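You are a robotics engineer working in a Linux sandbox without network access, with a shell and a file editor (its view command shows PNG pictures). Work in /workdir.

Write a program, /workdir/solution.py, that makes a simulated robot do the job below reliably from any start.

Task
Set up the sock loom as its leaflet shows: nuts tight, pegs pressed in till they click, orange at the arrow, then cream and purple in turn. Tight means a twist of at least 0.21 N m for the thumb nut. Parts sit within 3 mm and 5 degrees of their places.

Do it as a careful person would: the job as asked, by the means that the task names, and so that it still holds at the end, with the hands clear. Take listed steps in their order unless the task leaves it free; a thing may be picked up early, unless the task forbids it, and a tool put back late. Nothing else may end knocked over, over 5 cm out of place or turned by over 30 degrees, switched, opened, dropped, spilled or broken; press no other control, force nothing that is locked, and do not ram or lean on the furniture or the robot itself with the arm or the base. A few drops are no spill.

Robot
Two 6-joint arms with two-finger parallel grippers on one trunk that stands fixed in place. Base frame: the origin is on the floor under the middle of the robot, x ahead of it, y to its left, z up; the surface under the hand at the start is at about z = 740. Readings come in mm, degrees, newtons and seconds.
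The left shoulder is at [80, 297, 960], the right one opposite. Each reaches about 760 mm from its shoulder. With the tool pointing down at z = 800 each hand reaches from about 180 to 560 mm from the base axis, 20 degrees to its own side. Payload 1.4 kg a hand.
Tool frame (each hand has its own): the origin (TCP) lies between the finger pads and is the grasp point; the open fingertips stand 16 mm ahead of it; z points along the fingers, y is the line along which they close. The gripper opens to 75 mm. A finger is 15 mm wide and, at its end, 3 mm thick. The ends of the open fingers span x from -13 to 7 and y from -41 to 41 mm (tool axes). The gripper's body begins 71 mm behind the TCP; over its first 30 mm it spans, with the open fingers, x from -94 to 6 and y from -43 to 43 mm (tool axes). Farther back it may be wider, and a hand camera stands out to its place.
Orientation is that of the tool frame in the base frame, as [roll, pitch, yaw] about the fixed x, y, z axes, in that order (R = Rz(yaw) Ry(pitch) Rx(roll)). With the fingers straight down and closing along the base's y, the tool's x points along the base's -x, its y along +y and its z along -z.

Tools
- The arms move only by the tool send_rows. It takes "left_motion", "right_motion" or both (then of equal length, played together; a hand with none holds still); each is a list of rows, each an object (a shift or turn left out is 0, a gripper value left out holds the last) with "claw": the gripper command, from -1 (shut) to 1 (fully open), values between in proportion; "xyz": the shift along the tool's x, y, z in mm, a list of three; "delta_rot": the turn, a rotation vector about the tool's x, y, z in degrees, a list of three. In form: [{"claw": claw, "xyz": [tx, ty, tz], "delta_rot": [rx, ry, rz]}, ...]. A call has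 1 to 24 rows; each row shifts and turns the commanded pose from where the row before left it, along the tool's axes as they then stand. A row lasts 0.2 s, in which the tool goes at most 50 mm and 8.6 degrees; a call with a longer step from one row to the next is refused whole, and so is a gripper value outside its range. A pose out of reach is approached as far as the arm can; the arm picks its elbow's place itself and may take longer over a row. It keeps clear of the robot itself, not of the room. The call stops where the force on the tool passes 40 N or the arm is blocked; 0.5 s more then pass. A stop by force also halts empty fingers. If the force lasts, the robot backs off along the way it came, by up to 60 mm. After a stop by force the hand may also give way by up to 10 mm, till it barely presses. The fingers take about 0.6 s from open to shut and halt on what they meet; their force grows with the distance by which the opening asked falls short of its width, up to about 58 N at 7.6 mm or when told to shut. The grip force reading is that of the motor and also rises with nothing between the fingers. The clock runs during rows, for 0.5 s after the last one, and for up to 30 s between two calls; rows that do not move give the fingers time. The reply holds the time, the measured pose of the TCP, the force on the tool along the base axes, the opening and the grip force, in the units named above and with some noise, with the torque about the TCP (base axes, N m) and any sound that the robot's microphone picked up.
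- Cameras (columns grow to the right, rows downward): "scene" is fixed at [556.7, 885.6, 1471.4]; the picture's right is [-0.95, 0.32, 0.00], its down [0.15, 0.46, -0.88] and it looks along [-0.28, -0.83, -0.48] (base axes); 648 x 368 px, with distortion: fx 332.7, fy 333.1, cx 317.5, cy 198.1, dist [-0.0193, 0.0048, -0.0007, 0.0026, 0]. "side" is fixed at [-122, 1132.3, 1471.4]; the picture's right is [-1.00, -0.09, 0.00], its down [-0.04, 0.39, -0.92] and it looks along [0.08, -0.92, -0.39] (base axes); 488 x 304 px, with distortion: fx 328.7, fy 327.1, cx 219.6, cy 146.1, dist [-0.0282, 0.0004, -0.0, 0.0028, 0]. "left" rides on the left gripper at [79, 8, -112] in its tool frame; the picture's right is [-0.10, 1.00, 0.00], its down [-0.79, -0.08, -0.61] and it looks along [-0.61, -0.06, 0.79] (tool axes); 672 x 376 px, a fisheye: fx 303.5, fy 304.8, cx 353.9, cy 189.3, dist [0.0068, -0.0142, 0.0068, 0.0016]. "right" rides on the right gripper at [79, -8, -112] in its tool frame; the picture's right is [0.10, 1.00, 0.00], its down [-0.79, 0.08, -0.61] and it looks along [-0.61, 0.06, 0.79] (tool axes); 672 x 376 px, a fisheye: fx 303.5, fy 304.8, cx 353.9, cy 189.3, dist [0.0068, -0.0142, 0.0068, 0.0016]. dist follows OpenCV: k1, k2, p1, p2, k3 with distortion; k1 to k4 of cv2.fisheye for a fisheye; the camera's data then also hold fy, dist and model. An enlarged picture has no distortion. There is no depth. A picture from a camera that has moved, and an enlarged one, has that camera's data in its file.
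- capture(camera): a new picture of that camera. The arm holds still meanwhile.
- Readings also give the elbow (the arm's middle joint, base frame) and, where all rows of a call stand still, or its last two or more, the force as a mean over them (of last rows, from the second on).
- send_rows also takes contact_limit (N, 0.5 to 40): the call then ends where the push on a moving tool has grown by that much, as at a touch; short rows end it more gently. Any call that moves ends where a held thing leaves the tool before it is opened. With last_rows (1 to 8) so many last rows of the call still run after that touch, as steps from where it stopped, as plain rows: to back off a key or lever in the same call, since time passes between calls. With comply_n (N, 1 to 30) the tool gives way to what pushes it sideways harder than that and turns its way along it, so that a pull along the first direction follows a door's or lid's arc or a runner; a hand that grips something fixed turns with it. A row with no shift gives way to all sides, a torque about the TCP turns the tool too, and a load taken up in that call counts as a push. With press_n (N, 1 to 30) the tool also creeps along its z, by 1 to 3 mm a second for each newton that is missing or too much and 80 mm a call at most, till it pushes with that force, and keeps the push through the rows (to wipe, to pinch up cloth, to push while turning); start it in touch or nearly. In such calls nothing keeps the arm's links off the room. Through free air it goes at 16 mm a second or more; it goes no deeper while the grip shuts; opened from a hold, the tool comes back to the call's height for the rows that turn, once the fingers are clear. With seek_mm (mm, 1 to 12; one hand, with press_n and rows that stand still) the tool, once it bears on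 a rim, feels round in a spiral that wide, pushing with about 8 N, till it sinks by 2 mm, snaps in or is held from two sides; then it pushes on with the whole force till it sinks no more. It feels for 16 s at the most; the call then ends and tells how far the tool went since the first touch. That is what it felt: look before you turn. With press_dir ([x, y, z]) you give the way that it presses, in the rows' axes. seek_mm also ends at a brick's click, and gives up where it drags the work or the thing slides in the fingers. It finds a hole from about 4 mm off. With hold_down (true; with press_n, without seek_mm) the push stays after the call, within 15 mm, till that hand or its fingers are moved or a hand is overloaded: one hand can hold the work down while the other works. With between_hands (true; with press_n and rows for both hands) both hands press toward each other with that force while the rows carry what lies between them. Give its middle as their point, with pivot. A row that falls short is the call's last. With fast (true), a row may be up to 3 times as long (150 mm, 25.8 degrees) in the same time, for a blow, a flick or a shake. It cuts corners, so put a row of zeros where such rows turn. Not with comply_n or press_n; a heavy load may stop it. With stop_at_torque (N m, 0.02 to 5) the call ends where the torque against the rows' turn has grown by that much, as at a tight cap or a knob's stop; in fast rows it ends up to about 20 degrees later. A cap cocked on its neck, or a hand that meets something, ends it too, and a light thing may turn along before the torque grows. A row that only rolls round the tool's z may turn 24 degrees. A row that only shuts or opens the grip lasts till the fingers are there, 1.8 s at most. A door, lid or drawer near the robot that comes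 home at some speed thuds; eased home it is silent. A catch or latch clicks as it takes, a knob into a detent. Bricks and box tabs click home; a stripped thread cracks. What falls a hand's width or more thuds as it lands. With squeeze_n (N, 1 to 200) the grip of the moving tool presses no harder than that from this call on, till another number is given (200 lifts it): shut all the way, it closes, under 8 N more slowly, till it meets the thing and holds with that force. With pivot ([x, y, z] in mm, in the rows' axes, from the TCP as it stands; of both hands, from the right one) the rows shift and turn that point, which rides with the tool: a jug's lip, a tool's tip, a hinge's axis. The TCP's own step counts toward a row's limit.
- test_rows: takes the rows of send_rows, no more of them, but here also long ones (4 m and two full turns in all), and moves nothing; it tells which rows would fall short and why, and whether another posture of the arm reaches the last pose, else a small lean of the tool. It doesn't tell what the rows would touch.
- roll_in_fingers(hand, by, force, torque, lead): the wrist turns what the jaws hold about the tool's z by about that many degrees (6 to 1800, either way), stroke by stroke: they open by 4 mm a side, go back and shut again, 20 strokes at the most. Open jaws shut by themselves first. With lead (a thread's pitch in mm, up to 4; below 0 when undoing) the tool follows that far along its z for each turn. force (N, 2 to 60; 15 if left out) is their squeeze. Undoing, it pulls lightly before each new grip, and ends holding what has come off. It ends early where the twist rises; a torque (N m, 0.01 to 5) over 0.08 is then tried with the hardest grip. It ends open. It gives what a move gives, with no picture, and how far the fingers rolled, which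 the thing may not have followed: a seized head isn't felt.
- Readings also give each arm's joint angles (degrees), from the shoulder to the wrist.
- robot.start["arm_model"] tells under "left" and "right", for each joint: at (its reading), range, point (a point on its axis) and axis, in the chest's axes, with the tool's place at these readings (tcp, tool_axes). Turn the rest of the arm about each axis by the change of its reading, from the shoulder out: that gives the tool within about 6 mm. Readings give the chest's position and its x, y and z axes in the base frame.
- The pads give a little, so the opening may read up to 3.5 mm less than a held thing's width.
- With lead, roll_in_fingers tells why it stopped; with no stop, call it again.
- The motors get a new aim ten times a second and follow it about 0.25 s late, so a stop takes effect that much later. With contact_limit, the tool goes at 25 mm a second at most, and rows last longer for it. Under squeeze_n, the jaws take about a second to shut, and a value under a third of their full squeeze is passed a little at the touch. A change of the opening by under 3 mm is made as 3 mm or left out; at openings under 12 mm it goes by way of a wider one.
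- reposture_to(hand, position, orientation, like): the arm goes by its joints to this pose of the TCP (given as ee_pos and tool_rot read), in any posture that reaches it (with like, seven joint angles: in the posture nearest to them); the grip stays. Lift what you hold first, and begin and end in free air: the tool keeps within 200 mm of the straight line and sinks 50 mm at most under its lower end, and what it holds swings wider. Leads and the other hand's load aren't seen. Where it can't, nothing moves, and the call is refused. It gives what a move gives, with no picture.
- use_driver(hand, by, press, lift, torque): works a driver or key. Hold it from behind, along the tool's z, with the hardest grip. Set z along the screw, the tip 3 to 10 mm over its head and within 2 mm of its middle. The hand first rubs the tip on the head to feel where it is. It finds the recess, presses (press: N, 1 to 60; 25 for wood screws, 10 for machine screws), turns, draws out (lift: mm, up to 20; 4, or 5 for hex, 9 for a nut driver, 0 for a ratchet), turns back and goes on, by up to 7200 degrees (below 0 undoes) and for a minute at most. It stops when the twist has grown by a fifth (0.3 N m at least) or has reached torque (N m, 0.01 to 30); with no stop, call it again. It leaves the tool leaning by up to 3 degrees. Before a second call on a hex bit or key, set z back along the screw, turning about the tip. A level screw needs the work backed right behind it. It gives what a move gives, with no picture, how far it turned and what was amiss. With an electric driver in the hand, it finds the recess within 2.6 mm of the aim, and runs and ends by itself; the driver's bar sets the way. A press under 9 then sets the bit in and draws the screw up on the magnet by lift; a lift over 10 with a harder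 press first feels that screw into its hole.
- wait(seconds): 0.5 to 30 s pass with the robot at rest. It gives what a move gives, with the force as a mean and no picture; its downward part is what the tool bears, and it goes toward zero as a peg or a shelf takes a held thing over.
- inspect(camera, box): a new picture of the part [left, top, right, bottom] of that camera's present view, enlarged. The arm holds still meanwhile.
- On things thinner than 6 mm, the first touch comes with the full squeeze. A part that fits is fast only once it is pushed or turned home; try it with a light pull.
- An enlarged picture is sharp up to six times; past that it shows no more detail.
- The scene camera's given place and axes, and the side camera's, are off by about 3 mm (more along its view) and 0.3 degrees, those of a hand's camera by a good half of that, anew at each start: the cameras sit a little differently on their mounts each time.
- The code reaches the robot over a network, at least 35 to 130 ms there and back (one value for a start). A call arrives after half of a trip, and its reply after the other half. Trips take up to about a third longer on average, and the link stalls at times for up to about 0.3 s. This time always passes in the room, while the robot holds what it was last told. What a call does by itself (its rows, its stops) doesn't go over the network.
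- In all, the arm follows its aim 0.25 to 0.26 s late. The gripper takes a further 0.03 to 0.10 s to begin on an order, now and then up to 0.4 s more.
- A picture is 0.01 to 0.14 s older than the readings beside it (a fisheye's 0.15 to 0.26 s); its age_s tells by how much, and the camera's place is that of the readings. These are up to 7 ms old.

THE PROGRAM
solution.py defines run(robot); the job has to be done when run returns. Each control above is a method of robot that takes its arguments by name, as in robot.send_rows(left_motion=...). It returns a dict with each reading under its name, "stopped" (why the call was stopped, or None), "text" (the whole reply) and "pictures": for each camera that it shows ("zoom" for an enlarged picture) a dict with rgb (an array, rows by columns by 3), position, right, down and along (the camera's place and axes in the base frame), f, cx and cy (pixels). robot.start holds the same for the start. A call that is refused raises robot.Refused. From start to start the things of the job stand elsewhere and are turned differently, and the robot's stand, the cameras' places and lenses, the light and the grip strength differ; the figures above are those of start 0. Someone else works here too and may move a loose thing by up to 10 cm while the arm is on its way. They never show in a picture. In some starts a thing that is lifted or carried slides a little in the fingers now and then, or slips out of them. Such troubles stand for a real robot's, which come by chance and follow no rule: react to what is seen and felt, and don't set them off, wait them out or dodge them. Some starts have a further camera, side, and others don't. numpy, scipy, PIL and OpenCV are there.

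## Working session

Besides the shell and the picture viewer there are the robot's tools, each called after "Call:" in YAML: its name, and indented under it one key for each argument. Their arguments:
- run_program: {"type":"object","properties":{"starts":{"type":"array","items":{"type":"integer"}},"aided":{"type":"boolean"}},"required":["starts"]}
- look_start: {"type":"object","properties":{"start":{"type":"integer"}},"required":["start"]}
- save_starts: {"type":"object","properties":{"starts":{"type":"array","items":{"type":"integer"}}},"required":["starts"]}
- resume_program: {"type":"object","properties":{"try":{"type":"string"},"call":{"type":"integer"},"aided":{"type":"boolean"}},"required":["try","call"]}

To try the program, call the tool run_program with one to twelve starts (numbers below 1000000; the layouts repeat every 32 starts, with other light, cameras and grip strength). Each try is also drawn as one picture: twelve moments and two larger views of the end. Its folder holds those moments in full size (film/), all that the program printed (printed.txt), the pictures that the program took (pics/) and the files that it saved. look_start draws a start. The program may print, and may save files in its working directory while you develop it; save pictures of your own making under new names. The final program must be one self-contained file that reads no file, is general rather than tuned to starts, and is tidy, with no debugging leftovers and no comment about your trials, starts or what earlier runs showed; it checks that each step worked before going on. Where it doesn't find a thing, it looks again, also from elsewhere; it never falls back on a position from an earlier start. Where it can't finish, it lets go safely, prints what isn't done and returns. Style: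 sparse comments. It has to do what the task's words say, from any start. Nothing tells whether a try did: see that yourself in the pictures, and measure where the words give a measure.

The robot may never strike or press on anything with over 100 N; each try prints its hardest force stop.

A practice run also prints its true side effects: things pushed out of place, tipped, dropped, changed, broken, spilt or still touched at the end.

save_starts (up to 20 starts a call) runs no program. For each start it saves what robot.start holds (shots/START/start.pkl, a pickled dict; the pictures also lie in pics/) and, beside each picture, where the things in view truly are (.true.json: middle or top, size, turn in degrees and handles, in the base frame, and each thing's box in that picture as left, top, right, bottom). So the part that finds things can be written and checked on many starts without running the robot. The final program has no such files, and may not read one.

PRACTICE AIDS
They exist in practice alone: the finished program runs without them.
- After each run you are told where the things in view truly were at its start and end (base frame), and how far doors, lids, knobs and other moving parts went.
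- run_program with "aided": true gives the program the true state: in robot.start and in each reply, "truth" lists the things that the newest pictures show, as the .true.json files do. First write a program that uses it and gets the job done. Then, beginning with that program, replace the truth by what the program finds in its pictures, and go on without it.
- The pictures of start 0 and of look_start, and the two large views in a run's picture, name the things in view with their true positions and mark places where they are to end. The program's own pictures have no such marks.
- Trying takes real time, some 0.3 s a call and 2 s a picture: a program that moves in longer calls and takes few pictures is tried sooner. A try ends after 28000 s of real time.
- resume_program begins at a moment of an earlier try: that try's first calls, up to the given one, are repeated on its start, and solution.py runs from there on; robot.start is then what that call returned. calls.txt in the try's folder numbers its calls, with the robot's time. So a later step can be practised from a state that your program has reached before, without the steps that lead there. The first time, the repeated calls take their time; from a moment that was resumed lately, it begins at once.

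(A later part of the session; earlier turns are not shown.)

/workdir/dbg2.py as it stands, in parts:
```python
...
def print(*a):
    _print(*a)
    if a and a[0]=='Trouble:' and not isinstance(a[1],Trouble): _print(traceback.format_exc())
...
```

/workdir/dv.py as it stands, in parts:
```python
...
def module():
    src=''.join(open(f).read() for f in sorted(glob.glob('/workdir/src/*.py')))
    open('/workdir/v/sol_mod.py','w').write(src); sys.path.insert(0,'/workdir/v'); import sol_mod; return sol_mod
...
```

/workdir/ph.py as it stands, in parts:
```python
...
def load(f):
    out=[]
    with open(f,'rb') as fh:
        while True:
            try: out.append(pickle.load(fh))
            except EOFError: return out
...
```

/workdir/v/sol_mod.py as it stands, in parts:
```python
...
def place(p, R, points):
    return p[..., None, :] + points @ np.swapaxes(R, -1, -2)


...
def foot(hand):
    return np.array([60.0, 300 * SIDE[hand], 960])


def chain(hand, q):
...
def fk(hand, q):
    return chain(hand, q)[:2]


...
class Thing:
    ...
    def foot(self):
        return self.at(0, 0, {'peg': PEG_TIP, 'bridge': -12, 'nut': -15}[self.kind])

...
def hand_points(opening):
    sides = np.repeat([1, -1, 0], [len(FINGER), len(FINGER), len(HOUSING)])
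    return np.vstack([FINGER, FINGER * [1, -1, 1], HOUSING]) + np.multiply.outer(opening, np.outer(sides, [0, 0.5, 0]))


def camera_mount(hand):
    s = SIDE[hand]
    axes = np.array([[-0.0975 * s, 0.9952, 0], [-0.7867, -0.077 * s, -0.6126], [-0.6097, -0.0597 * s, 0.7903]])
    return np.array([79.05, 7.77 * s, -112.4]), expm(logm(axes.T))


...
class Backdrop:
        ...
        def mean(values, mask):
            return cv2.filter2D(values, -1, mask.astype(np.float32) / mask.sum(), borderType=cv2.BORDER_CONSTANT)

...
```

```bash
cd /workdir && sed -n 330,640p src/g_job.py
```

```text
        arm.grip(0, 5)
        arm.line(path[0] + 7 * out + UP, R, step=3)
        arm.settle(path[0] + 7 * out, R, PEG_PAD, tol=1.0, tries=2)
        path = np.vstack([path[0] + 3 * out, path])
        ahead = np.outer(np.linspace(0, 3, len(path)).clip(0, 1), arm.strain(arm.held.foot(), -0.6 * out))
        arm.follow(arm.joints(path, np.broadcast_to(R, (len(path), 3, 3))), ahead)
        arm.settle(path[-1], R, PEG_PAD, tol=1.2, tries=2)
        arm.line(path[-1] + 5 * out, R, step=3)
        arm.grip(0)
        arm.held = arm.held.swung(gain)
        arm.rise(25)
        found = arm.measure(np.linspace(-gain, 15 * np.sign(gain), 7), 2.0) > CLEAR_FIT
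        if not found or swing(arm.held) < -22:
            arm.held = arm.held.swung(END_ON - swing(arm.held) if gain > 0 else 0)
            raise Trouble('the peg is not to be made out in the fingers')

    def aim(self, last):
        """Swings the peg until a hole can take it; gives that hole and the hand's yaw, or None if none is in reach."""
        arm, holes = self.arm, self.places_for(self.arm.held)
        for swipes in range(5):
            cost, yaw = insertions(arm, holes, arm.held.p, [swing(arm.held)])
            swiped = swipe_costs(insertions(arm, holes, arm.held.p, PEG_LEANS)[0].min(0))
            if cost.min() < swiped.min() + 3 + 2 * swipes or not np.isfinite(swiped.min()) or swipes == 4:
                break
            self.swipe(PEG_LEANS[swiped.argmin()])
        k = np.argmin(cost[:, 0] - [2 * np.array_equal(hole, last) for hole in holes])
        return (holes[k], yaw[k, 0]) if np.isfinite(cost[k, 0]) else (None, None)

    def fit_peg(self):
        arm, hole, offset, slid = self.arm, None, np.zeros(2), bool(self.arm.held.refused)
        for attempt in range(18):
            last, (hole, yaw) = hole, self.aim(hole)
            if hole is None:
                return self.lay()
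            again, b = np.array_equal(hole, last), swing(arm.held)
            R = arm.upright(tool(yaw, b))
            arm.travel(arm.joints(hole + (15 if again else 21) * UP - R @ arm.held.foot(), R), claw=0, squeeze_n=200)
            view = arm.look()
            self.check_load(2.0 if slid else 0.2)
            if abs(swing(arm.held) - b) > 6:
                continue
            spot = min([hole] + list(view.on_plane(dark_spots(view)[:, :2], RAIL_Z)), key=lambda P: 2.5 if P is hole else norm(P - hole))
            offset = offset * again + (attempt > 2) * self.rng.normal(0, 0.5, 2)
            off = self.enter(spot, yaw, offset)
            slid = off is None
            if off is not None:
                offset = np.clip(0.6 * offset - (0.3, 0.5) * np.clip(off[:2], -3, 3), -1.6, 1.6)
                arm.rise(RAIL_Z + 12 - arm.tip()[2], step=4)
            elif self.seat(spot):
                return
        raise Trouble('the peg does not go in')

    def slide_in(self, mark, R, offset, way, tilt):
        """Lands the held thing tilted and short of the mark, drags it along way so that it dips in, and straightens it."""
        arm, t = self.arm, np.linspace(0, 1, 5)[1:, None]
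        tip, leaning = arm.held.foot(), expm(np.radians(tilt) * (1 - np.vstack([0, t]))) @ R
        start = mark + offset - 2 * way - leaning[0] @ tip
        arm.line(start + 8 * UP, leaning[0], step=6, rest=0)
        arm.line(start + 3 * UP, leaning[0], step=2.5)
        arm.settle(start + 3 * UP, leaning[0], tip, tol=0.7, weights=(1, 1, 0.5, 0.3, 0.3, 0.1), tries=4)
        arm.line(start - 2 * UP, leaning[0], step=2)
        drag = arm.joints(start - 2 * UP + t * (6 * way - 2 * UP), leaning[[0] * 4])
        straighten = arm.joints(mark + (1 - t) * offset - (4 + 3 * t) * UP + (4 - 3 * t) * way - leaning[1:] @ tip, leaning[1:])
        arm.follow(np.vstack([drag, straighten]), arm.strain(tip, -2 * UP))

    def enter(self, hole, yaw, offset):
        """Tries the peg's tip in the hole; gives how far off it is, unless it sank."""
        arm, axes = self.arm, rot('z', yaw)
        arm.heard = ''
        self.slide_in(hole, arm.upright(tool(yaw, swing(arm.held))), axes[:, :2] @ offset, -axes[:, 0], -8 * axes[:, 1])
        held, view = arm.held, arm.look()
        seen = arm.measure(view=view) > 0.6
        off = (arm.tip() - hole) @ axes
        arm.held = arm.held if off[2] > -5 else held
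        dipped = seen and off[2] < -1.7 and abs(off[1]) < 2 and -2 < off[0] < 4.5
        return None if 'snap' in arm.heard or dipped or off[2] < -7 and norm(off[:2]) < 3.5 else off

    def press(self, hole, forces, sway=0.0):
        """Pushes harder and harder until the peg clicks or strays; gives the depth of its tip once the push is off."""
        arm = self.arm
        tip, R, force = arm.held.foot(), arm.pose()[1], 0
        with contextlib.suppress(Trouble):
            for force in np.minimum(forces, 18 / np.abs(arm.strain(tip, UP)).max()) if 'snap' not in arm.heard else ():
                arm.push(tip, force, sway)
                off, tilt = arm.tip() - hole, norm(logm(arm.pose()[1] @ R.T))
                if 'snap' in arm.heard or tilt > 0.2 or norm(off[:2]) > 5 + force / 3 or off[2] < -16 - force / 2:
                    break
            arm.push(tip, force / 3)
        arm.push(tip, 0)
        return RAIL_Z - arm.tip()[2]

    def seat(self, hole):
        """Presses the peg home, or leaves it standing for a fresh grip. False if it has come out again."""
        arm, key = self.arm, tuple(nearest(PEG_HOLES, hole))
        depth = self.press(hole, (4, 8, 12, 16, 20))
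        if depth > 3 and 'snap' not in arm.heard:
            depth = self.press(hole, (14, 22, 31), 0.35)
        clicked = 'snap' in arm.heard
        self.presses += [key] * bool(depth > 7)
        hopeless = not clicked and depth > 7 and (self.presses.count(key) > 5 or len(arm.held.refused) > 4)
        if not clicked and not hopeless and arm.draws_out():
            arm.held.refused += (part(hole),) * bool(8 < depth < 14)
            self.presses = [other for other in self.presses if other != key]
            self.fitters.clear()
            return False
        peg = self.leave(hole, clicked or hopeless)
        self.unclicked += [peg] * bool(hopeless)
        self.release(25)
        return True

    def leave(self, hole, for_good):
        peg = peg_in(hole + 3 * UP * (not for_good), self.arm.held.colour, 0.5)
        peg.refused, peg.fixed = self.arm.held.refused, for_good
        self.things.append(peg)
        return peg

    def fit_on_stud(self):
        arm, kind, colour = self.arm, self.arm.held.kind, self.arm.held.colour
        arm.grip(0)
        self.check_load(2.0)
        studs, P, poses = zip(*[(stud, p, R) for stud in self.open_places(colour) for p, R in seatings(colour, stud)])
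        turned = np.array(poses) @ arm.held.R.T
        cost = effort(arm, P - turned @ arm.held.p, turned, self.grasp.opening, (4, 14))
        if not np.isfinite(cost.min()):
            raise Trouble('the %s cannot be brought to a stud' % kind)
        stud, pose, ahead = studs[cost.argmin()], poses[cost.argmin()], np.array([1.0, 0, 0])

        def hand(height, twist=3.0):
            R = rot('z', np.sign(stud[1]) * np.asarray(twist)) @ pose @ arm.held.R.T
            return stud + np.multiply.outer(height, UP) - R @ arm.held.foot(), R

        for attempt in range(24):
            if attempt % 3 == 0:
                arm.travel(arm.joints(*hand(14 if attempt else 20)))
                arm.look()
                self.check_load()
            aside = 1.5 * ahead + rot('z', 90 + 137.5 * attempt) @ ahead * 0.9 * np.sqrt(attempt % 12)
            self.slide_in(stud, hand(0)[1], aside, ahead, np.array([0, -3 if kind == 'bridge' else -7, 0]))
            if arm.tip()[2] < stud[2] - 4.5 and norm((arm.tip() - stud)[:2]) < 6:
                break
            arm.rise(stud[2] + 8 - arm.tip()[2], step=4)
        else:
            raise Trouble('the %s does not go onto the stud' % kind)
        if kind == 'bridge':
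            self.drop_between_rails(hand)
        arm.push(arm.held.foot(), 3)
        arm.push(arm.held.foot(), 0)
        self.fix(seated(colour, stud))
        self.release(self.grasp.opening)

    def drop_between_rails(self, hand):
        """Rests the bridge's high edge on the far rail and twists it off."""
        arm = self.arm
        for start, end in ((3, -2), (5, -3), (3, -5), (7, 0), (2, -7), (5, -5)):
            arm.line(*hand(-10, start), step=3)
            heights = np.r_[-12, -14, -16, [-17.5] * 7, -19, -20.5, -22, -23.5]
            twists = np.r_[[start] * 3, np.linspace(start, end, 7), np.linspace(end, (start + end) / 2, 4)]
            with contextlib.suppress(Trouble):
                arm.follow(arm.joints(*hand(heights, twists)), np.outer(ramp(heights, -11, -17), arm.strain(arm.held.foot(), -2 * UP)))
            if arm.held.carried(*arm.pose()).at(60, 0, -12)[2] < RAIL_Z - 3.5:
                return
            arm.rise(RAIL_Z + 4 - arm.tip()[2], step=3)
        raise Trouble('the bridge does not go between the rails')

    def tighten(self, stud):
        nut = next(t for t in self.things if t.fixed and t.kind == 'nut' and norm((t.p - stud)[:2]) < 6)
        arm = max(self.arms, key=lambda arm: strokes(arm, stud + UP)[0])
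        _, turns, pad = strokes(arm, stud + UP)
        if turns is None:
            raise Trouble('the nut is out of reach')
        self.use(arm)
        turns = rot('z', -np.arange(0, 10 * len(turns) - 9, STROKE_STEP / 2)) @ turns[0]

        def joints(steps, lift=0.0):
            return arm.joints(nut.p + (lift - 5) * UP - turns[steps] @ pad, turns[steps])

        arm.grip(44)
        arm.travel(joints(0, 25))
        arm.look()
        arm.line(nut.p - 5 * UP - turns[0] @ pad, turns[0], step=3)
        readings, total, strained = [], 0, 0
        while total < 12 * 360:
            arm.settle(nut.p - 5 * UP - turns[0] @ pad, turns[0], pad, tol=1.4, tries=3)
            arm.grip(0, 48 if strained else 28)
            if not 22 < arm.opening < 31:
                if total == 0 and arm.opening < 10:
                    self.forget([nut])
                raise Trouble('the fingers missed the nut')
            k = 0
            while k < len(turns) - 2:
                steps = np.arange(k, min(k + (2 if strained else 25 if total < 4 * 360 else 11), len(turns)), 1 if strained else 2)[1:]
                turned = (steps[-1] - k) * STROKE_STEP / 2
                nut.p[2] = max(NUT_TOP, nut.p[2] - turned / 360)
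                arm.follow(joints(steps), slack=10, rest=1)
                k, total = steps[-1], total + turned
                twist = arm.twist - (np.percentile(readings, 40) if len(readings) > 4 else 0.15)
                if twist > TIGHT and strained:
                    self.tight.append(tuple(stud))
                    nut.p[2] = NUT_TOP
                    arm.play([arm.motor], rest=2)
                    return self.release(44)
                if twist > 0.12 and not strained:
                    arm.grip(0, 48)
                strained = 6 if twist > 0.12 else max(strained - 1, 0)
                readings += [arm.twist] * (not strained)
            arm.grip(44)
            arm.follow(joints(np.r_[k:0:-2, 0]))
        raise Trouble('the nut does not tighten')

    def recover(self):
        arm = self.arm
        arm.sync()
        self.fitters.clear()
        near = arm.pose()[0] if self.grasp is None or arm.held else self.grasp.p
        if self.grasp is not None:
            self.failed.append((arm.hand, self.grasp.p, self.grasp.R))
        if arm.held and arm.opening > 5:
            held = arm.held.carried(*arm.pose())
            if not over_loom(held.foot()) or arm.draws_out():
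                arm.rise(12, step=3)
                arm.rise(12)
                arm.sync()
                return self.lay()
            if in_loom(held):
                self.leave(nearest(PEG_HOLES, held.foot()), 'snap' in arm.heard)
            elif held.kind != 'peg' and norm((nearest(STUDS, held.p) - held.p)[:2]) < 6:
                self.fix(seated(held.colour, nearest(STUDS, held.p)))
        self.release(max(arm.opening + 7 * (arm.opening < 54), 22))
        arm.sync()
        self.search(near)

    def attempt(self, action, *arguments):
        """Runs one step, and after trouble gets the hand empty and clear again."""
        for step in [lambda: action(*arguments)] + [self.recover] * 4:
            try:
                step()
                break
            except Exception as trouble:
                print('Trouble:', trouble)
        self.grasp = None if self.arm.held is None else self.grasp
        return self.arm.held is None

    def get_ready(self):
        for arm in self.arms:
            arm.sync()
        for arm in self.arms:
            self.use(arm)
            arm.calibrate()

    def complete(self, colour):
        """Fills all places of this colour; tells whether that worked."""
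        searches = 0
        for turn in range(6 * len(PLACES[colour]) + 16):
            overdue = turn > 2 * len(PLACES[colour]) + 4 and turn % 6 == 0 and searches < 4
            slack = [stud for stud in STUDS if colour == 'brass' and tuple(stud) not in self.tight
                     and not any(np.array_equal(stud, place) for place in self.open_places(colour))]
            if slack:
                step = self.tighten, slack[0]
            elif not self.open_places(colour):
                return True
            elif self.loose(colour) and not overdue:
                step = self.advance, colour
            elif searches < 8:
                searches += 1
                step = self.survey, (1, -1)[(colour == 'cream') == searches % 2], 260
            else:
                break
            if self.arm.clock > TIME_LIMIT or not self.attempt(*step):
                break
        return False

    def review(self):
        """Looks over the loom and reopens the place of any peg whose hole shows empty."""
        for y in (-80, 80):
            for view in self.scan([np.array([0.0, y, RAIL_Z])], 270):
                spots = view.on_plane(dark_spots(view)[:, :2], RAIL_Z)
                self.forget([t for t in self.things if t.fixed and t.kind == 'peg' and np.any(norm((spots - t.p)[:, :2], axis=1) < 2)])

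    def work(self):
        for _ in range(3):
            try:
                self.get_ready()
                break
            except Exception as trouble:
                print('Trouble:', trouble)
        else:
            return
        for side in (-1, 1):
            self.attempt(self.survey, side)
        if all(self.complete(colour) for colour in PLACES):
            self.attempt(self.review)
            all(self.complete(colour) for colour in PEG_COLOURS)

    def finish(self):
        arm = self.arm
        for step in ([lambda: self.release(arm.opening + 12)] if arm.held else []) + [lambda: arm.travel(PARK)]:
                step()
        missing = ['%d x %s not fitted' % (len(self.open_places(c)), NAMES[c]) for c in PLACES if self.open_places(c)]
        missing += ['a thumb nut not tight'] * (2 - len(self.tight)) + ['a %s did not click' % NAMES[t.colour] for t in self.unclicked]
        print('Not done: ' + '; '.join(missing) if missing else 'The loom is set up.')


def run(robot):
    job = Job(robot)
    job.work()
    job.finish()
```

```bash
cd /workdir && cat dbg.py dbg2.py; cat pk.py lg.py dv.py; ls runs/035_start6 runs/035_start11
```

```text
# ---- debugging layer
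import pickle, time, re, builtins, resource
LOG=open('log.txt','w')
def print(*a): builtins.print(*a,file=LOG,flush=True)
np.set_printoptions(precision=1, suppress=True, linewidth=170)
NVIEW=[0]; TAG=['']; LAST={}; VERBOSE=1
def _picture(self, box):
    r=self.listen(self.robot.inspect(camera=self.hand, box=[int(v) for v in box])); pic=r['pictures']['zoom']
    view=View(pic,self.mount,self.opening); LAST['pic']=(pic,r.get('truth')); view.n=NVIEW[0]; NVIEW[0]+=1
    return view
Arm.picture=_picture
def _logged(f):
    def g(self,*a,**k):
        p,R=self.pose(); view=f(self,*a,**k); p1,R1=self.pose(); pic,truth=LAST['pic']
        d=dict(n=view.n,tag=TAG[0],hand=self.hand,f=pic['f'],cx=pic['cx'],cy=pic['cy'],pos=view.pos,axes=view.axes,tool=(p1,R1),before=(p,R),opening=self.opening,holes=getattr(view,'holes',-1),tint=self.tint,mount=self.mount,edges=getattr(view,'edges',-1),
               q=self.q,motor=self.motor,cmd=self.cmd,errors=self.errors,truth=truth,t=LAST.get('t'),things=[(t.kind,t.colour,t.p,t.R,t.score) for t in self.things],
               held=None if self.held is None else (self.held.kind,self.held.colour,self.held.p,self.held.R,self.held.score))
        with open('views.pkl','ab') as fh: pickle.dump(d,fh)
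        if VERBOSE>1 and d['holes']>=0: print('  view',view.n,TAG[0],self.hand,'holes',view.holes,'edges',getattr(view,'edges',0),'jump',p1-p,'%.2f'%np.degrees(norm(logm(R1@R.T))))
        return view
    return g
Arm.look=_logged(Arm.look); Arm.zoom=_logged(Arm.zoom)
def note(view,things):
    with open('extra.pkl','ab') as fh: pickle.dump((view.n,[(t.kind,t.colour,t.p,t.R,t.score) for t in things]),fh)
_read=Arm.read
class TimeUp(BaseException): pass
CAP=[4600]
def read(self,reply,halted=False):
    LAST['t']=reply['time_s']; self.reply=reply
    if reply['time_s']>CAP[0]: CAP[0]=1e9; raise TimeUp()
    odd=[l for l in reply['text'].split('\n') if l and not re.match(r'(left|right)_(ee_pos|tool_rot|ft_force|torque|width|grasp_force|joint angles|elbow): [^a-z]*$|chest|head pan|time_s|stops so far|(left|right)_mean force|(left|right) joints allow',l)]
    if odd and reply['time_s']>0 and VERBOSE: print('      ! t%.0f'%reply['time_s'],*odd)
    return _read(self,reply,halted)
Arm.read=read
def info(a,tag,*more):
    r=a.reply;h=a.hand;p,R=a.pose()
    print(tag,'t%.1f'%r['time_s'],p,'F',np.array(r[h+'_ft_force']),'e',a.cmd-a.motor,'w',a.opening,r[h+'_grasp_force'],*more)
# ---- job tracing
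import traceback
def T(): return 't%.0f'%LAST.get('t',0)
def deg(R):
    y=heading(R[:,1])-90; Q=rot('z',-y)@R
    return 'yaw %.0f lean %.0f side %.0f'%((y+180)%360-180,np.degrees(np.arctan2(Q[0,2],-Q[2,2])),np.degrees(np.arcsin(R[2,1])))
def desc(t): return '%s%s %s h%.0f e%.0f s%.2f'%(t.colour,' STAND' if t.standing() else '',t.middle(),heading(-t.R[:,2] if t.kind=='peg' else t.R[:,0]),np.degrees(np.arcsin(t.R[2,2 if t.kind=='peg' else 0])),t.score)
def wrap(cls,name,before=None,after=None):
    f=getattr(cls,name)
    def g(self,*a,**k):
        old=TAG[0]
        if cls is Job and name!='observe': TAG[0]=name
        if before: before(self,*a,**k)
        try: r=f(self,*a,**k)
        finally: TAG[0]=old
        if after: after(self,r,*a,**k)
        return r
    setattr(cls,name,g)
def held(a):
    h=a.held; return 'p %s b %.1f side %.1f'%(h.p,swing(h),np.degrees(np.arcsin(np.clip(-h.R[1,2],-1,1)))) if h.kind=='peg' else 'p %s'%h.p
wrap(Job,'take',lambda s,arm,t,g,f:print(T(),'PICK' if f else 'CARRY',arm.hand,desc(t),deg(g.R),'open %d w %.0f cost %.1f d%.1f'%(g.opening,g.width,g.cost,arm.daring),'head' if g.by_head else '','v%d'%NVIEW[0]),
     lambda s,r,arm,t,g,f:print('   got w %.1f'%arm.opening,held(arm),'' if apart(s.grasp,g.p,g.R)<1 else 'replanned '+deg(s.grasp.R)))
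wrap(Job,'swipe',lambda s,goal:print('   swipe to',goal,'from %.0f'%swing(s.arm.held)))
_ps=plan_swipe
def plan_swipe(arm,goal):
    r=_ps(arm,goal); print('      wall',r[0][-1],deg(r[1]),'gain %.0f n %d'%(r[3],len(r[0]))); return r
wrap(Arm,'measure',None,lambda a,r,*x,**k:print('      measure %.2f'%r,held(a),'v%d'%(NVIEW[0]-1)))
def post_enter(s,r,hole,yaw,o): print('   enter',hole[:2],'yaw %.0f q2 %.0f'%(yaw,s.arm.q[2]),o,'seen',rot('z',-yaw)@(s.arm.tip()-hole),'IN' if r is None else 'miss')
wrap(Job,'enter',None,post_enter)
wrap(Arm,'draws_out',None,lambda a,r:print('   draws_out',r,LAST.pop('d',''),'w %.1f'%a.opening,T(),'v%d'%NVIEW[0]))
wrap(Job,'review',None,lambda s,r:print(T(),'review v%d'%NVIEW[0]))
def pre_push(a,point,force,sway=0): LAST['F']=max(LAST.get('F',0),force)
wrap(Arm,'push',pre_push)
wrap(Job,'press',lambda s,*a:LAST.update(F=0),lambda s,r,h,f,sway=0:print('   %s F %.0f'%('rock' if sway else 'press',LAST['F']),'depth %.1f'%r,'SNAP' if 'snap' in s.arm.heard else 'none',s.arm.held.refused))
def post_slide(s,r,mark,R,off,way,tilt):
    if s.arm.held.kind!='peg': print('   slide',mark[1],'q2 %.0f'%s.arm.q[2],off[:2],'->',s.arm.tip()-mark)
wrap(Job,'slide_in',None,post_slide)
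def pre_rails(s,hand): LAST['rails']=[]; LAST['tw']=[]
wrap(Job,'drop_between_rails',pre_rails,lambda s,r,h:print('   rails',LAST.pop('rails')))
def post_follow(a,r,path,*x,**k):
    if 'rails' in LAST and len(path)==14 and x: LAST['rails'].append((round(float(a.tip()[2]),1),round(float(a.held.carried(*a.pose()).at(60,0,-12)[2]),1)))
wrap(Arm,'follow',None,post_follow)
wrap(Job,'lay',None,lambda s,r:print('   laid',deg(s.arm.pose()[1]),s.arm.pose()[0]))
wrap(Job,'fit_on_stud',None,lambda s,r:print('   on stud',deg(s.arm.pose()[1]),T()))
wrap(Job,'tighten',lambda s,stud:(LAST.update(tw=[]),print(T(),'tighten',stud)),lambda s,r,stud:print('   tight',s.arm.hand,deg(s.arm.pose()[1]),len(LAST['tw']),np.array(LAST['tw'][-14:]).round(2).tolist()))
wrap(Arm,'follow',None,lambda a,r,*x,**k:LAST['tw'].append(a.twist) if k.get('slack')==10 else None)
wrap(Job,'survey',None,lambda s,r,*a:print(T(),'survey',{c:len(s.loose(c)) for c in list(PLACES)+[None]},'v%d'%NVIEW[0]))
wrap(Job,'recover',lambda s:print('   recover',T(),s.arm.pose()[0],'w',s.arm.opening,'v%d'%NVIEW[0],LAST.pop('rails','')))
wrap(Job,'fit_peg')
def logged_things(s,r):
    with open('after.pkl','ab') as fh: pickle.dump((r.n,[(t.kind,t.colour,t.p,t.R,t.score) for t in s.things]),fh)
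wrap(Job,'observe',None,logged_things)
def summary(s,r): print('END',T(),'open',{c:len(s.open_places(c)) for c in PLACES},'tight',len(s.tight),'fails',len(s.failed),'cpu %.0f'%time.process_time(),'MB',resource.getrusage(0).ru_maxrss//1024)
wrap(Job,'finish',None,summary)

_print=print
def print(*a):
    _print(*a)
    if a and a[0]=='Trouble:' and not isinstance(a[1],Trouble): _print(traceback.format_exc())
def run(robot):
    job=Job(robot)
    try: job.work()
    except TimeUp: print('TIME UP')
    except Exception: print('CRASH',traceback.format_exc())
    job.finish()
wrap(Job,'confirm',None,lambda s,r,t:print('   confirm',desc(t),any(overlap(u,t)>5 for u in s.lying()),T()))
import sys,subprocess,re
L=subprocess.run(['python3','/workdir/lg.py']+sys.argv[1:],capture_output=True,text=True).stdout.split('\n')
for l in L:
    if re.match(r'(swipe|enter|slide|press F \d+ depth \S+ SNAP)',l): continue
    print(re.sub(r' \| got.*?(?= \| laid|$)',' ok',l)[:190])
import sys,re
# compact log: lg.py RUN [from_t] [to_t]
L=open('/workdir/runs/%s/log.txt'%sys.argv[1]).read().split('\n'); a=float(sys.argv[2]) if len(sys.argv)>2 else 0; b=float(sys.argv[3]) if len(sys.argv)>3 else 1e9
t=0; out=[]
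for l in L:
    m=re.match(r't(\d+) ',l)
    if m: t=int(m.group(1))
    if not a<=t<=b: continue
    l=re.sub(r'\s+',' ',l.strip()).replace('[ ','[')
    m=re.match(r'measure (\S+) p \[(.*?)\]( b (\S+) side (\S+))? (v\d+)',l)
    if m: out[-1]+=' m%s%s'%(m.group(1)[1:],'(%s,%s)%s'%(m.group(4).split('.')[0],m.group(5).split('.')[0],m.group(6)) if m.group(3) else m.group(6)); continue
    l=re.sub(r' ?head pan, tilt: \[.*?\]','',l)
    if re.fullmatch(r'! t\d+( heard: snap)?',l): continue
    if l.startswith('wall') or l.startswith('got') or l.startswith('recover') or l.startswith('laid') or l.startswith('on stud'): out[-1]+=' | '+l; continue
    if out and out[-1].startswith(l[:30]) and l.startswith('Trouble'): out[-1]+='+'; continue
    out.append(l.replace('the commanded pose is now the measured one',''))
print('\n'.join(out))
import sys,pickle,glob,cv2,numpy as np
from mont import mont
import importlib.util
def module():
    src=''.join(open(f).read() for f in sorted(glob.glob('/workdir/src/*.py')))
    open('/workdir/v/sol_mod.py','w').write(src); sys.path.insert(0,'/workdir/v'); import sol_mod; return sol_mod
def load(run):
    V=[];f=open(f'/workdir/runs/{run}/views.pkl','rb')
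    while True:
        try: V.append(pickle.load(f))
        except EOFError: break
    F=sorted(glob.glob(f'/workdir/runs/{run}/pics/*zoom*.png'),key=lambda s:int(s.split('/')[-1].split('_')[0]))
    W={d['n']:d for d in V}; V=[]
    for n,name in enumerate(F): V.append(dict(W[n] if n in W else V[-1],file=name,n=n))
    try:
        f=open(f'/workdir/runs/{run}/extra.pkl','rb')
        while True:
            n,T=pickle.load(f); V[n].setdefault('extra',[]).extend(T)
    except (EOFError,FileNotFoundError): pass
    try:
        f=open(f'/workdir/runs/{run}/after.pkl','rb')
        while True:
            n,T=pickle.load(f); V[n]['things']=T
    except (EOFError,FileNotFoundError): pass
    for d in V:
        if d.get('held'):
            k,c,p,R,s=d['held'];P,Q=d['tool'];d['things']=d['things']+[(k,c,P+Q@p,Q@R,s)]
    return V
def view(S,d):
    d=dict(d);d['rgb']=cv2.imread(d['file'])[...,::-1]
    v=S.View(d,d.get('mount') or S.camera_mount(d['hand']),d['opening']);v.pos,v.axes=d['pos'],d['axes'];v.raw=d['rgb'][...,::-1].copy();return v
def draw(S,v,im,things,col=(0,255,0)):
    for k,c,p,R,s in things:
        for part in S.SHAPES[k]:
            uv=v.project(S.place(p,R,part))
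            if np.abs(uv).max()<3000: cv2.polylines(im,[cv2.convexHull((uv*8).astype(np.int32))],True,col,1,cv2.LINE_AA,3)
if __name__=='__main__':
    S=module();V=load(sys.argv[1]);ims=[]
    for i in sys.argv[4:]:
        d=V[int(i.rstrip('te'))];v=view(S,d);im=v.raw
        if i.endswith('t'): draw(S,v,im,d['things']+d.get('extra',[]))
        if i.endswith('e'): draw(S,v,im,d.get('extra',[]))
        if d.get('mask'): im[v.free<.5]//=2
        im=im[::-1,::-1].copy();cv2.putText(im,'%s %s'%(i,d['tag']),(10,30),0,1,(0,0,255),2);ims.append(im)
    mont(ims,'/workdir/v/a.png',int(sys.argv[2]),float(sys.argv[3]))
runs/035_start11:
calls.txt
film
film.png
log.txt
pics
printed.txt
probe.pkl
solution.py

runs/035_start6:
calls.txt
film
film.png
log.txt
pics
printed.txt
probe.pkl
solution.py
```

```bash
cd /workdir && cut -c1-260 runs/035_start6/log.txt | tail -40; echo; cut -c1-260 runs/035_start11/log.txt | tail -40
```

```text
start [  9.7 -14.4 147.9  40.7  79.7 -86.9] cmd [  9.9 -15.2 149.   39.2  79.  -86.9] aim [ 255.8 -277.3  844.5] is [ 255.2 -280.5  846.1]
      ! t52 right hand out of reach, approached as far as the arm can: row 10 (row 10: the arm would meet the robot's body; short by 4.0 mm and 8.0 degrees)
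T the pose is out of reach
after [ 10.8 -14.4 149.2  40.3  89.8 -19. ] cmd [ 10.9 -14.5 149.3  40.4  89.9 -19.4] aim [ 209.  -285.8  842.6] is [ 209.1 -285.5  842.5]
rep 0 [ 10.8 -14.4 149.2  40.3  89.8 -18.9] cmd [ 10.8 -14.4 149.2  40.3  89.8 -19. ] aim [ 209.1 -285.5  842.5] is [ 209.1 -285.6  842.5]
start [  9.9 -14.4 148.   40.   79.9 -86.2] cmd [  9.4 -15.1 149.1  38.9  79.  -86.9] aim [ 256.6 -279.2  844.1] is [ 257.  -279.9  845.8]
      ! t60 right hand out of reach, approached as far as the arm can: row 10 (row 10: the arm would meet the robot's body; short by 4.0 mm and 8.0 degrees)
T the pose is out of reach
after [ 10.6 -14.3 149.2  40.1  90.2 -18.2] cmd [ 10.7 -14.3 149.2  40.   90.2 -18.5] aim [ 210.5 -286.3  842.4] is [ 210.6 -286.3  842.6]
zero [ 10.6 -14.3 149.2  40.1  90.2 -18.2] cmd [ 10.7 -14.3 149.2  40.   90.2 -18.5] aim [ 210.5 -286.3  842.4] is [ 210.6 -286.3  842.6]
zero [ 10.6 -14.3 149.2  40.   90.2 -18.2] cmd [ 10.7 -14.3 149.2  40.   90.2 -18.5] aim [ 210.5 -286.3  842.4] is [ 210.6 -286.3  842.5]
every row is in reach

start [ 10.1 -14.8 148.4  40.1  79.6 -86.4] cmd [ 10.2 -15.3 149.   39.   79.  -86.9] aim [ 256.6 -276.1  844.8] is [ 254.5 -278.6  845.3]
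      ! t41 right hand out of reach, approached as far as the arm can: row 10 (row 10: the arm would meet the robot's body; short by 3.0 mm and 8.0 degrees)
T the pose is out of reach
after [ 11.3 -14.7 149.   40.2  90.3 -18.6] cmd [ 11.4 -14.7 149.1  40.2  90.4 -18.8] aim [ 211.4 -285.1  843.8] is [ 211.6 -284.9  843.9]
rep 0 [ 11.2 -14.7 149.   40.2  90.3 -18.5] cmd [ 11.3 -14.7 149.   40.2  90.3 -18.6] aim [ 211.6 -284.9  843.9] is [ 211.6 -285.   843.9]
start [  9.9 -14.5 148.3  40.   79.9 -85.9] cmd [  9.4 -15.  148.9  39.   79.1 -86.8] aim [ 257.4 -279.3  844.6] is [ 255.4 -280.2  845.2]
      ! t49 right hand out of reach, approached as far as the arm can: row 10 (row 10: the arm would meet the robot's body; short by 4.0 mm and 8.0 degrees)
T the pose is out of reach
after [ 10.5 -14.4 148.6  40.1  90.2 -18.4] cmd [ 10.5 -14.4 148.7  40.1  90.1 -18.8] aim [ 213.7 -286.3  844.4] is [ 213.9 -286.3  844.6]
zero [ 10.5 -14.4 148.6  40.1  90.2 -18.4] cmd [ 10.5 -14.4 148.7  40.1  90.1 -18.8] aim [ 213.7 -286.3  844.4] is [ 214.  -286.3  844.6]
zero [ 10.5 -14.4 148.6  40.1  90.2 -18.4] cmd [ 10.5 -14.4 148.7  40.1  90.1 -18.8] aim [ 213.7 -286.3  844.4] is [ 214.  -286.3  844.6]
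every row is in reach
```

```bash
cd /workdir && cat > t27.py <<'E'
import pickle,numpy as np,collections,re,dv
S=dv.module()
np.set_printoptions(precision=1,suppress=True,linewidth=170)
D=[]
for r in ('035_start6','035_start11'): D+=pickle.load(open(f'runs/{r}/probe.pkl','rb'))
print(collections.Counter(re.sub(r'[-\d.]+','#',t)[:140] for h,q,t in D))
rows=[]
for h,q,t in D:
    p,R=S.fk(h,q); P=S.place(p,R,S.hand_points(75.)); d=np.linalg.norm(P[:,:2]-S.foot(h)[:2],axis=1); k=d.argmin()
    cam=p+R@S.camera_mount(h)[0]
    rows.append(('body' in t or 'itself' in t, d[k],P[k,2],k,np.linalg.norm(cam[:2]-S.foot(h)[:2]),cam[2],q[2]))
rows=np.array(rows,float)
for lo in range(20,130,10):
    m=(rows[:,1]>=lo)&(rows[:,1]<lo+10); print(lo,m.sum(),rows[m,0].mean() if m.any() else '')
import cv2
im=np.full((700,900,3),255,np.uint8)
for b,d,z,k,dc,zc,q2 in rows: cv2.circle(im,(int(dc*5),int(700-(zc-820)*2.4)),3,(0,0,255) if b else (0,160,0),-1)
for x in range(0,180,20): cv2.putText(im,str(x),(x*5,695),0,.4,(0,0,0))
for z in range(840,1110,20): cv2.putText(im,str(z),(0,int(700-(z-820)*2.4)),0,.4,(0,0,0))
cv2.imwrite('v/a.png',im)
E
python3 t27.py; grep -n -B6 -A12 "robot's body" runs/034_start134/log.txt | cut -c1-220 | head -60
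```

```text
Counter({'every row is in reach': 692, "right hand would fall short: row # (row #: the arm would meet the robot's body; short by # mm and # degrees; no clear posture reaches the la": 130, "left hand would fall short: row # (row #: the arm would meet the robot's body; short by # mm and # degrees; no clear posture reaches the las": 126, "left hand would fall short: row # (row #: the arm would meet the robot's body; short by # mm and # degrees; another posture of the arm reach": 49, "right hand would fall short: row # (row #: the arm would meet the robot's body; short by # mm and # degrees; another posture of the arm reac": 43})
20 59 0.9491525423728814
30 83 0.9518072289156626
40 70 0.8571428571428571
50 86 0.7325581395348837
60 86 0.46511627906976744
70 90 0.16666666666666666
80 96 0.15625
90 112 0.08928571428571429
100 101 0.0297029702970297
110 129 0.046511627906976744
120 128 0.0078125
12-   rails [(759.3, 759.8)]
13-   on stud yaw 89 lean 11 side -5 t195
14-t195 CARRY right brown [ 111.  -132.6  756.4] h71 e-0 s0.74 yaw 71 lean 10 side -0 open 60 w 43 cost 2.2 d0.7  v29
15-   got w 42.9 p [-6.8 -1.1  6.6] 
16-   laid yaw 100 lean 10 side -1 [-118.7 -189.   807.3]
17-t241 PICK right brown [-126.6 -161.2  756.6] h99 e-0 s0.81 yaw -81 lean 20 side -0 open 60 w 43 cost 0.2 d0.7  v32
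18:      ! t247 right hand out of reach, approached as far as the arm can: row 11 (row 11: the arm would meet the robot's body; short by 3.0 mm and 6.0 degrees)
19-Trouble: the pose is out of reach
20-   recover t248 [-168.  -187.8  811.2] w 59.6 v32 
21:      ! t249 right hand out of reach, approached as far as the arm can: row 1 (row 1: the arm would meet the robot's body; short by 14.0 mm and 2.0 degrees)
22-Trouble: the pose is out of reach
23-   recover t249 [-168.4 -187.9  810.8] w 59.6 v32 
24-Trouble: the arm fell short of its aim
25-   recover t251 [-168.4 -187.8  810.8] w 59.6 v32 
26-Trouble: the arm fell short of its aim
27-   recover t252 [-168.4 -187.8  810.8] w 59.6 v32 
28-Trouble: the arm fell short of its aim
29-t253 PICK right brown [-126.6 -161.2  756.6] h99 e-0 s0.81 yaw -81 lean 10 side -0 open 60 w 43 cost 4.6 d0.7  v32
30:      ! t254 right hand out of reach, approached as far as the arm can: row 1 (row 1: the arm would meet the robot's body; short by 4.0 mm and 8.0 degrees)
31-Trouble: the pose is out of reach
32-   recover t254 [-167.8 -186.7  811.6] w 59.6 v32 
33-Trouble: the arm fell short of its aim
34-   recover t256 [-167.9 -186.7  811.5] w 59.6 v32 
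35-Trouble: the arm fell short of its aim
36-   recover t257 [-167.8 -186.7  811.5] w 59.6 v32 
37-Trouble: the arm fell short of its aim
38-   recover t258 [-167.8 -186.7  811.5] w 59.6 v32 
39-Trouble: the arm fell short of its aim
40-t259 PICK right brown [-126.6 -161.2  756.6] h99 e-0 s0.81 yaw -81 lean -5 side -0 open 60 w 43 cost 16.7 d0.7  v32
41:      ! t261 right hand out of reach, approached as far as the arm can: row 1 (row 1: the arm would meet the robot's body; short by 11.0 mm and 6.0 degrees)
42-Trouble: the pose is out of reach
43-   recover t261 [-167.6 -187.6  811.6] w 59.6 v32 
44-Trouble: the arm fell short of its aim
45-   recover t262 [-167.6 -187.6  811.6] w 59.6 v32 
46-Trouble: the arm fell short of its aim
47-   recover t263 [-167.6 -187.6  811.6] w 59.6 v32 
48-Trouble: the arm fell short of its aim
49-   recover t264 [-167.6 -187.6  811.6] w 59.6 v32 
50-Trouble: the arm fell short of its aim
51-t266 CARRY right brown [-126.6 -161.2  756.6] h99 e-0 s0.81 yaw 99 lean 10 side 0 open 60 w 43 cost 2.2 d0.7  v32
52-      ! t275 right hand out of reach, approached as far as the arm can: row 16 (row 16: joint 6 at its end (1 is at the shoulder); short by 5.0 mm and 7.0 degrees)
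53-Trouble: the pose is out of reach
54-   recover t276 [-142.8 -208.9  851.8] w 59.6 v32 
55-t295 CARRY right brown [-129.1 -161.2  755.6] h99 e-3 s0.61 yaw 99 lean 7 side 0 open 60 w 43 cost 2.3 d0.7  v36
56-   got w 42.5 p [-11.2   0.2   8. ] 
57-   laid yaw -60 lean 10 side 1 [-141.2 -133.2  805.9]
58-t344 PICK right brown [-126.4 -162.9  756.4] h-60 e-0 s0.95 yaw 120 lean 20 side 0 open 51 w 43 cost 0.3 d2.2  v39
59:      ! t350 right hand out of reach, approached as far as the arm can: row 12 (row 12: the arm would meet the robot's body; short by 4.0 mm and 8.0 degrees)
60-Trouble: the pose is out of reach
61-   recover t350 [-175.7 -158.1  872.6] w 50.7 v39 
62-Trouble: the arm fell short of its aim
63-   recover t352 [-176.  -158.   872.8] w 57.7 v39 
64-Trouble: the arm fell short of its aim
65-   recover t353 [-175.8 -158.   872.9] w 57.7 v39 
66-Trouble: the arm fell short of its aim
67-   recover t354 [-175.7 -158.   873. ] w 57.7 v39 
68-Trouble: the arm fell short of its aim
69-t355 PICK right brown [-126.4 -162.9  756.4] h-60 e-0 s0.95 yaw 120 lean 15 side 0 open 60 w 43 cost 8.0 d2.2  v39
70:      ! t357 right hand out of reach, approached as far as the arm can: row 1 (row 1: the arm would meet the robot's body; short by 37.0 mm and 7.0 degrees)
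71-Trouble: the pose is out of reach
```

View /workdir/v/a.png

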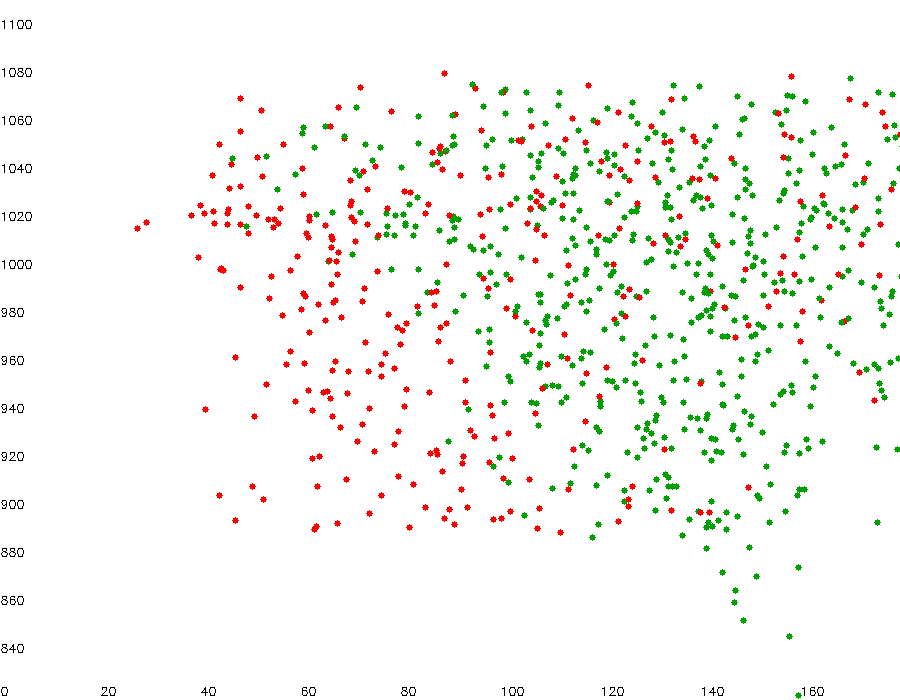

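```bash
cd /workdir && cat > t27.py <<'E'
import pickle,numpy as np,collections,re,dv
from numpy.linalg import norm
S=dv.module()
np.set_printoptions(precision=1,suppress=True,linewidth=170)
D=[]
for r in ('035_start6','035_start11'): D+=pickle.load(open(f'runs/{r}/probe.pkl','rb'))
bad=np.array(['body' in t for h,q,t in D])
Ps=[];Es=[];Ss=[]
for h,q,t in D:
    p,R,piv,_,_=S.chain(h,q); P=S.place(p,R,S.hand_points(75.))-S.foot(h)*[1,1,0]; Ps.append(P); Es.append(piv[2]-S.foot(h)*[1,1,0]); Ss.append(piv[1]-S.foot(h)*[1,1,0])
Ps=np.array(Ps);Es=np.array(Es);Ss=np.array(Ss)
def seg(P,a,b):
    d=b-a; t=np.clip(((P-a[:,None])*d[:,None]).sum(-1)/(d*d).sum(-1)[:,None],0,1); return norm(P-a[:,None]-t[...,None]*d[:,None],axis=-1)
for top in (900,920,940,960,980,1000,1100):
    d=np.hypot(norm(Ps[...,:2],axis=-1),(Ps[...,2]-top).clip(0)).min(1)
    best=min((np.sum((d<r)!=bad),r) for r in range(30,130,2)); print(top,best,'max bad',np.sort(d[bad])[-12:])
d=np.hypot(norm(Ps[...,:2],axis=-1),(Ps[...,2]-960).clip(0)).min(1); u=seg(Ps,Ss,Es).min(1)
import cv2
im=np.full((700,900,3),255,np.uint8)
for b,x,y in zip(bad,d,u): cv2.circle(im,(int(x*5),int(700-y*4)),3,(0,0,255) if b else (0,160,0),-1)
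for x in range(0,180,20): cv2.putText(im,str(x),(x*5,695),0,.4,(0,0,0)); cv2.putText(im,str(x),(0,700-x*4),0,.4,(0,0,0))
cv2.imwrite('v/a.png',im)
for k in np.nonzero(bad&(d>90))[0]: print(D[k][0],D[k][1],'%.0f %.0f'%(d[k],u[k]),Ps[k][np.hypot(norm(Ps[k][...,:2],axis=-1),(Ps[k][...,2]-960).clip(0)).argmin()],D[k][2][60:150])
E
python3 t27.py | cut -c1-200 | head -60
```

```text
900 (np.int64(121), 88) max bad [113.6 115.1 115.2 116.6 120.5 120.9 122.  124.2 125.5 128.9 130.4 137.8]
920 (np.int64(104), 78) max bad [105.8 106.4 108.8 113.  114.1 115.1 115.8 116.5 117.2 121.5 122.9 137.8]
940 (np.int64(87), 74) max bad [104.1 104.8 105.1 105.7 106.4 113.  114.7 115.1 115.7 116.5 117.4 132.9]
960 (np.int64(89), 66) max bad [ 97.2  99.4 104.8 105.7 106.4 111.2 113.  114.9 115.1 115.2 116.5 127.7]
980 (np.int64(100), 68) max bad [ 97.2  97.6 104.8 105.7 106.4 110.8 113.  113.4 115.1 115.2 116.5 122.8]
1000 (np.int64(113), 62) max bad [ 97.2  97.6 104.8 105.7 106.4 110.8 113.  113.4 115.1 115.2 116.5 121. ]
1100 (np.int64(124), 62) max bad [ 97.2  97.6 104.8 105.7 106.4 110.8 113.  113.4 115.1 115.2 116.5 121. ]
left [-47.9  -0.4 140.8  43.  114.8 -37.3] 128 107 [   0.6  121.  1001. ]  the robot's body; short by 112.0 mm and 14.0 degrees; another posture of the arm reaches 
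left [-48.3 -33.7 154.6  30.   81.1  46.2] 111 98 [110.3   9.9 970. ]  the robot's body; short by 106.0 mm and 75.0 degrees; another posture of the arm reaches 
left [-48.5 -19.8 155.5  10.3 109.  -22.8] 97 92 [ 20.3  95.  914.8]  the robot's body; short by 229.0 mm and 48.0 degrees; another posture of the arm reaches 
right [ -44.7  -10.1  143.2   49.7   96.2 -108.2] 113 105 [ 92.8 -64.4 912.1] t the robot's body; short by 68.0 mm and 16.0 degrees; another posture of the arm reaches 
right [ 22.5 -38.8 160.6  35.  115.   63.1] 94 80 [ 88.8  30.3 930.3] t the robot's body; short by 35.0 mm and 44.0 degrees; another posture of the arm reaches 
right [-43.2 -31.4 159.3  26.6 115.7 -53.7] 115 100 [ -13.4 -112.6  979. ] t the robot's body; short by 204.0 mm and 29.0 degrees; another posture of the arm reaches
right [ 72.2 -24.8 139.3  32.7  87.1   5.3] 99 80 [ 34.2  91.4 979.1] t the robot's body; short by 153.0 mm and 42.0 degrees; another posture of the arm reaches
right [ 25.9 -42.1 163.4  26.8 119.   61. ] 106 93 [100.1  34.  925.1] t the robot's body; short by 34.0 mm and 47.0 degrees; another posture of the arm reaches 
right [-32.5 -13.6 154.3   8.7  87.7  16.2] 96 100 [ 90.8 -31.5 895.4] t the robot's body; short by 98.0 mm and 37.0 degrees; another posture of the arm reaches 
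left [-46.  -26.1 148.4  27.7 119.6 -28.5] 94 81 [  1.2  92.6 977.1]  the robot's body; short by 214.0 mm and 42.0 degrees; another posture of the arm reaches 
left [-44.9 -15.2 143.8  29.4  87.7  17.3] 93 74 [ 80.9  45.4 951.3]  the robot's body; short by 97.0 mm and 40.0 degrees; another posture of the arm reaches t
left [ 61.4 -27.6 148.3  28.5  85.2  26.6] 92 76 [ -6.2 -91.6 956.6]  the robot's body; short by 153.0 mm and 30.0 degrees; another posture of the arm reaches 
left [-47.6  -1.4 140.5  64.3 106.1 -78.8] 92 80 [ 57.4  72.1 911.2]  the robot's body; short by 72.0 mm and 12.0 degrees; another posture of the arm reaches t
left [ 61.1 -35.3 145.3  48.6 108.1  45.2] 95 80 [-20.3 -92.3 953.3]  the robot's body; short by 98.0 mm and 21.0 degrees; another posture of the arm reaches t
right [-20.9 -37.  167.7  14.5  94.3  62.2] 116 112 [114.  -24.1 904. ] t the robot's body; short by 79.0 mm and 71.0 degrees; another posture of the arm reaches 
right [ 11.3 -30.7 158.1  19.2 113.4  40.1] 106 102 [ 78.7  71.7 901. ] t the robot's body; short by 41.0 mm and 34.0 degrees; another posture of the arm reaches 
right [-45.2   4.  132.4  49.6 119.6  23.6] 97 77 [ 69.  -67.9 951.9] t the robot's body; short by 162.0 mm and 58.0 degrees; another posture of the arm reaches
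right [-44.1  -4.8 153.4   7.7  76.4  31.4] 115 115 [113.5 -19.4 901.7] t the robot's body; short by 100.0 mm and 47.0 degrees; another posture of the arm reaches
right [-45.3 -13.5 155.3   9.5  89.6 -28.1] 105 108 [  29.9 -100.4  896.4] t the robot's body; short by 185.0 mm and 32.0 degrees; another posture of the arm reaches
right [-43.2 -32.2 140.8  58.2 117.6 -23.5] 90 66 [ -29.   -62.  1018.5] t the robot's body; short by 171.0 mm and 33.0 degrees; another posture of the arm reaches
right [-44.8  -3.8 135.1  34.2 113.3   9.2] 115 95 [ 72.3 -89.6 963. ] t the robot's body; short by 178.0 mm and 51.0 degrees; another posture of the arm reaches
```

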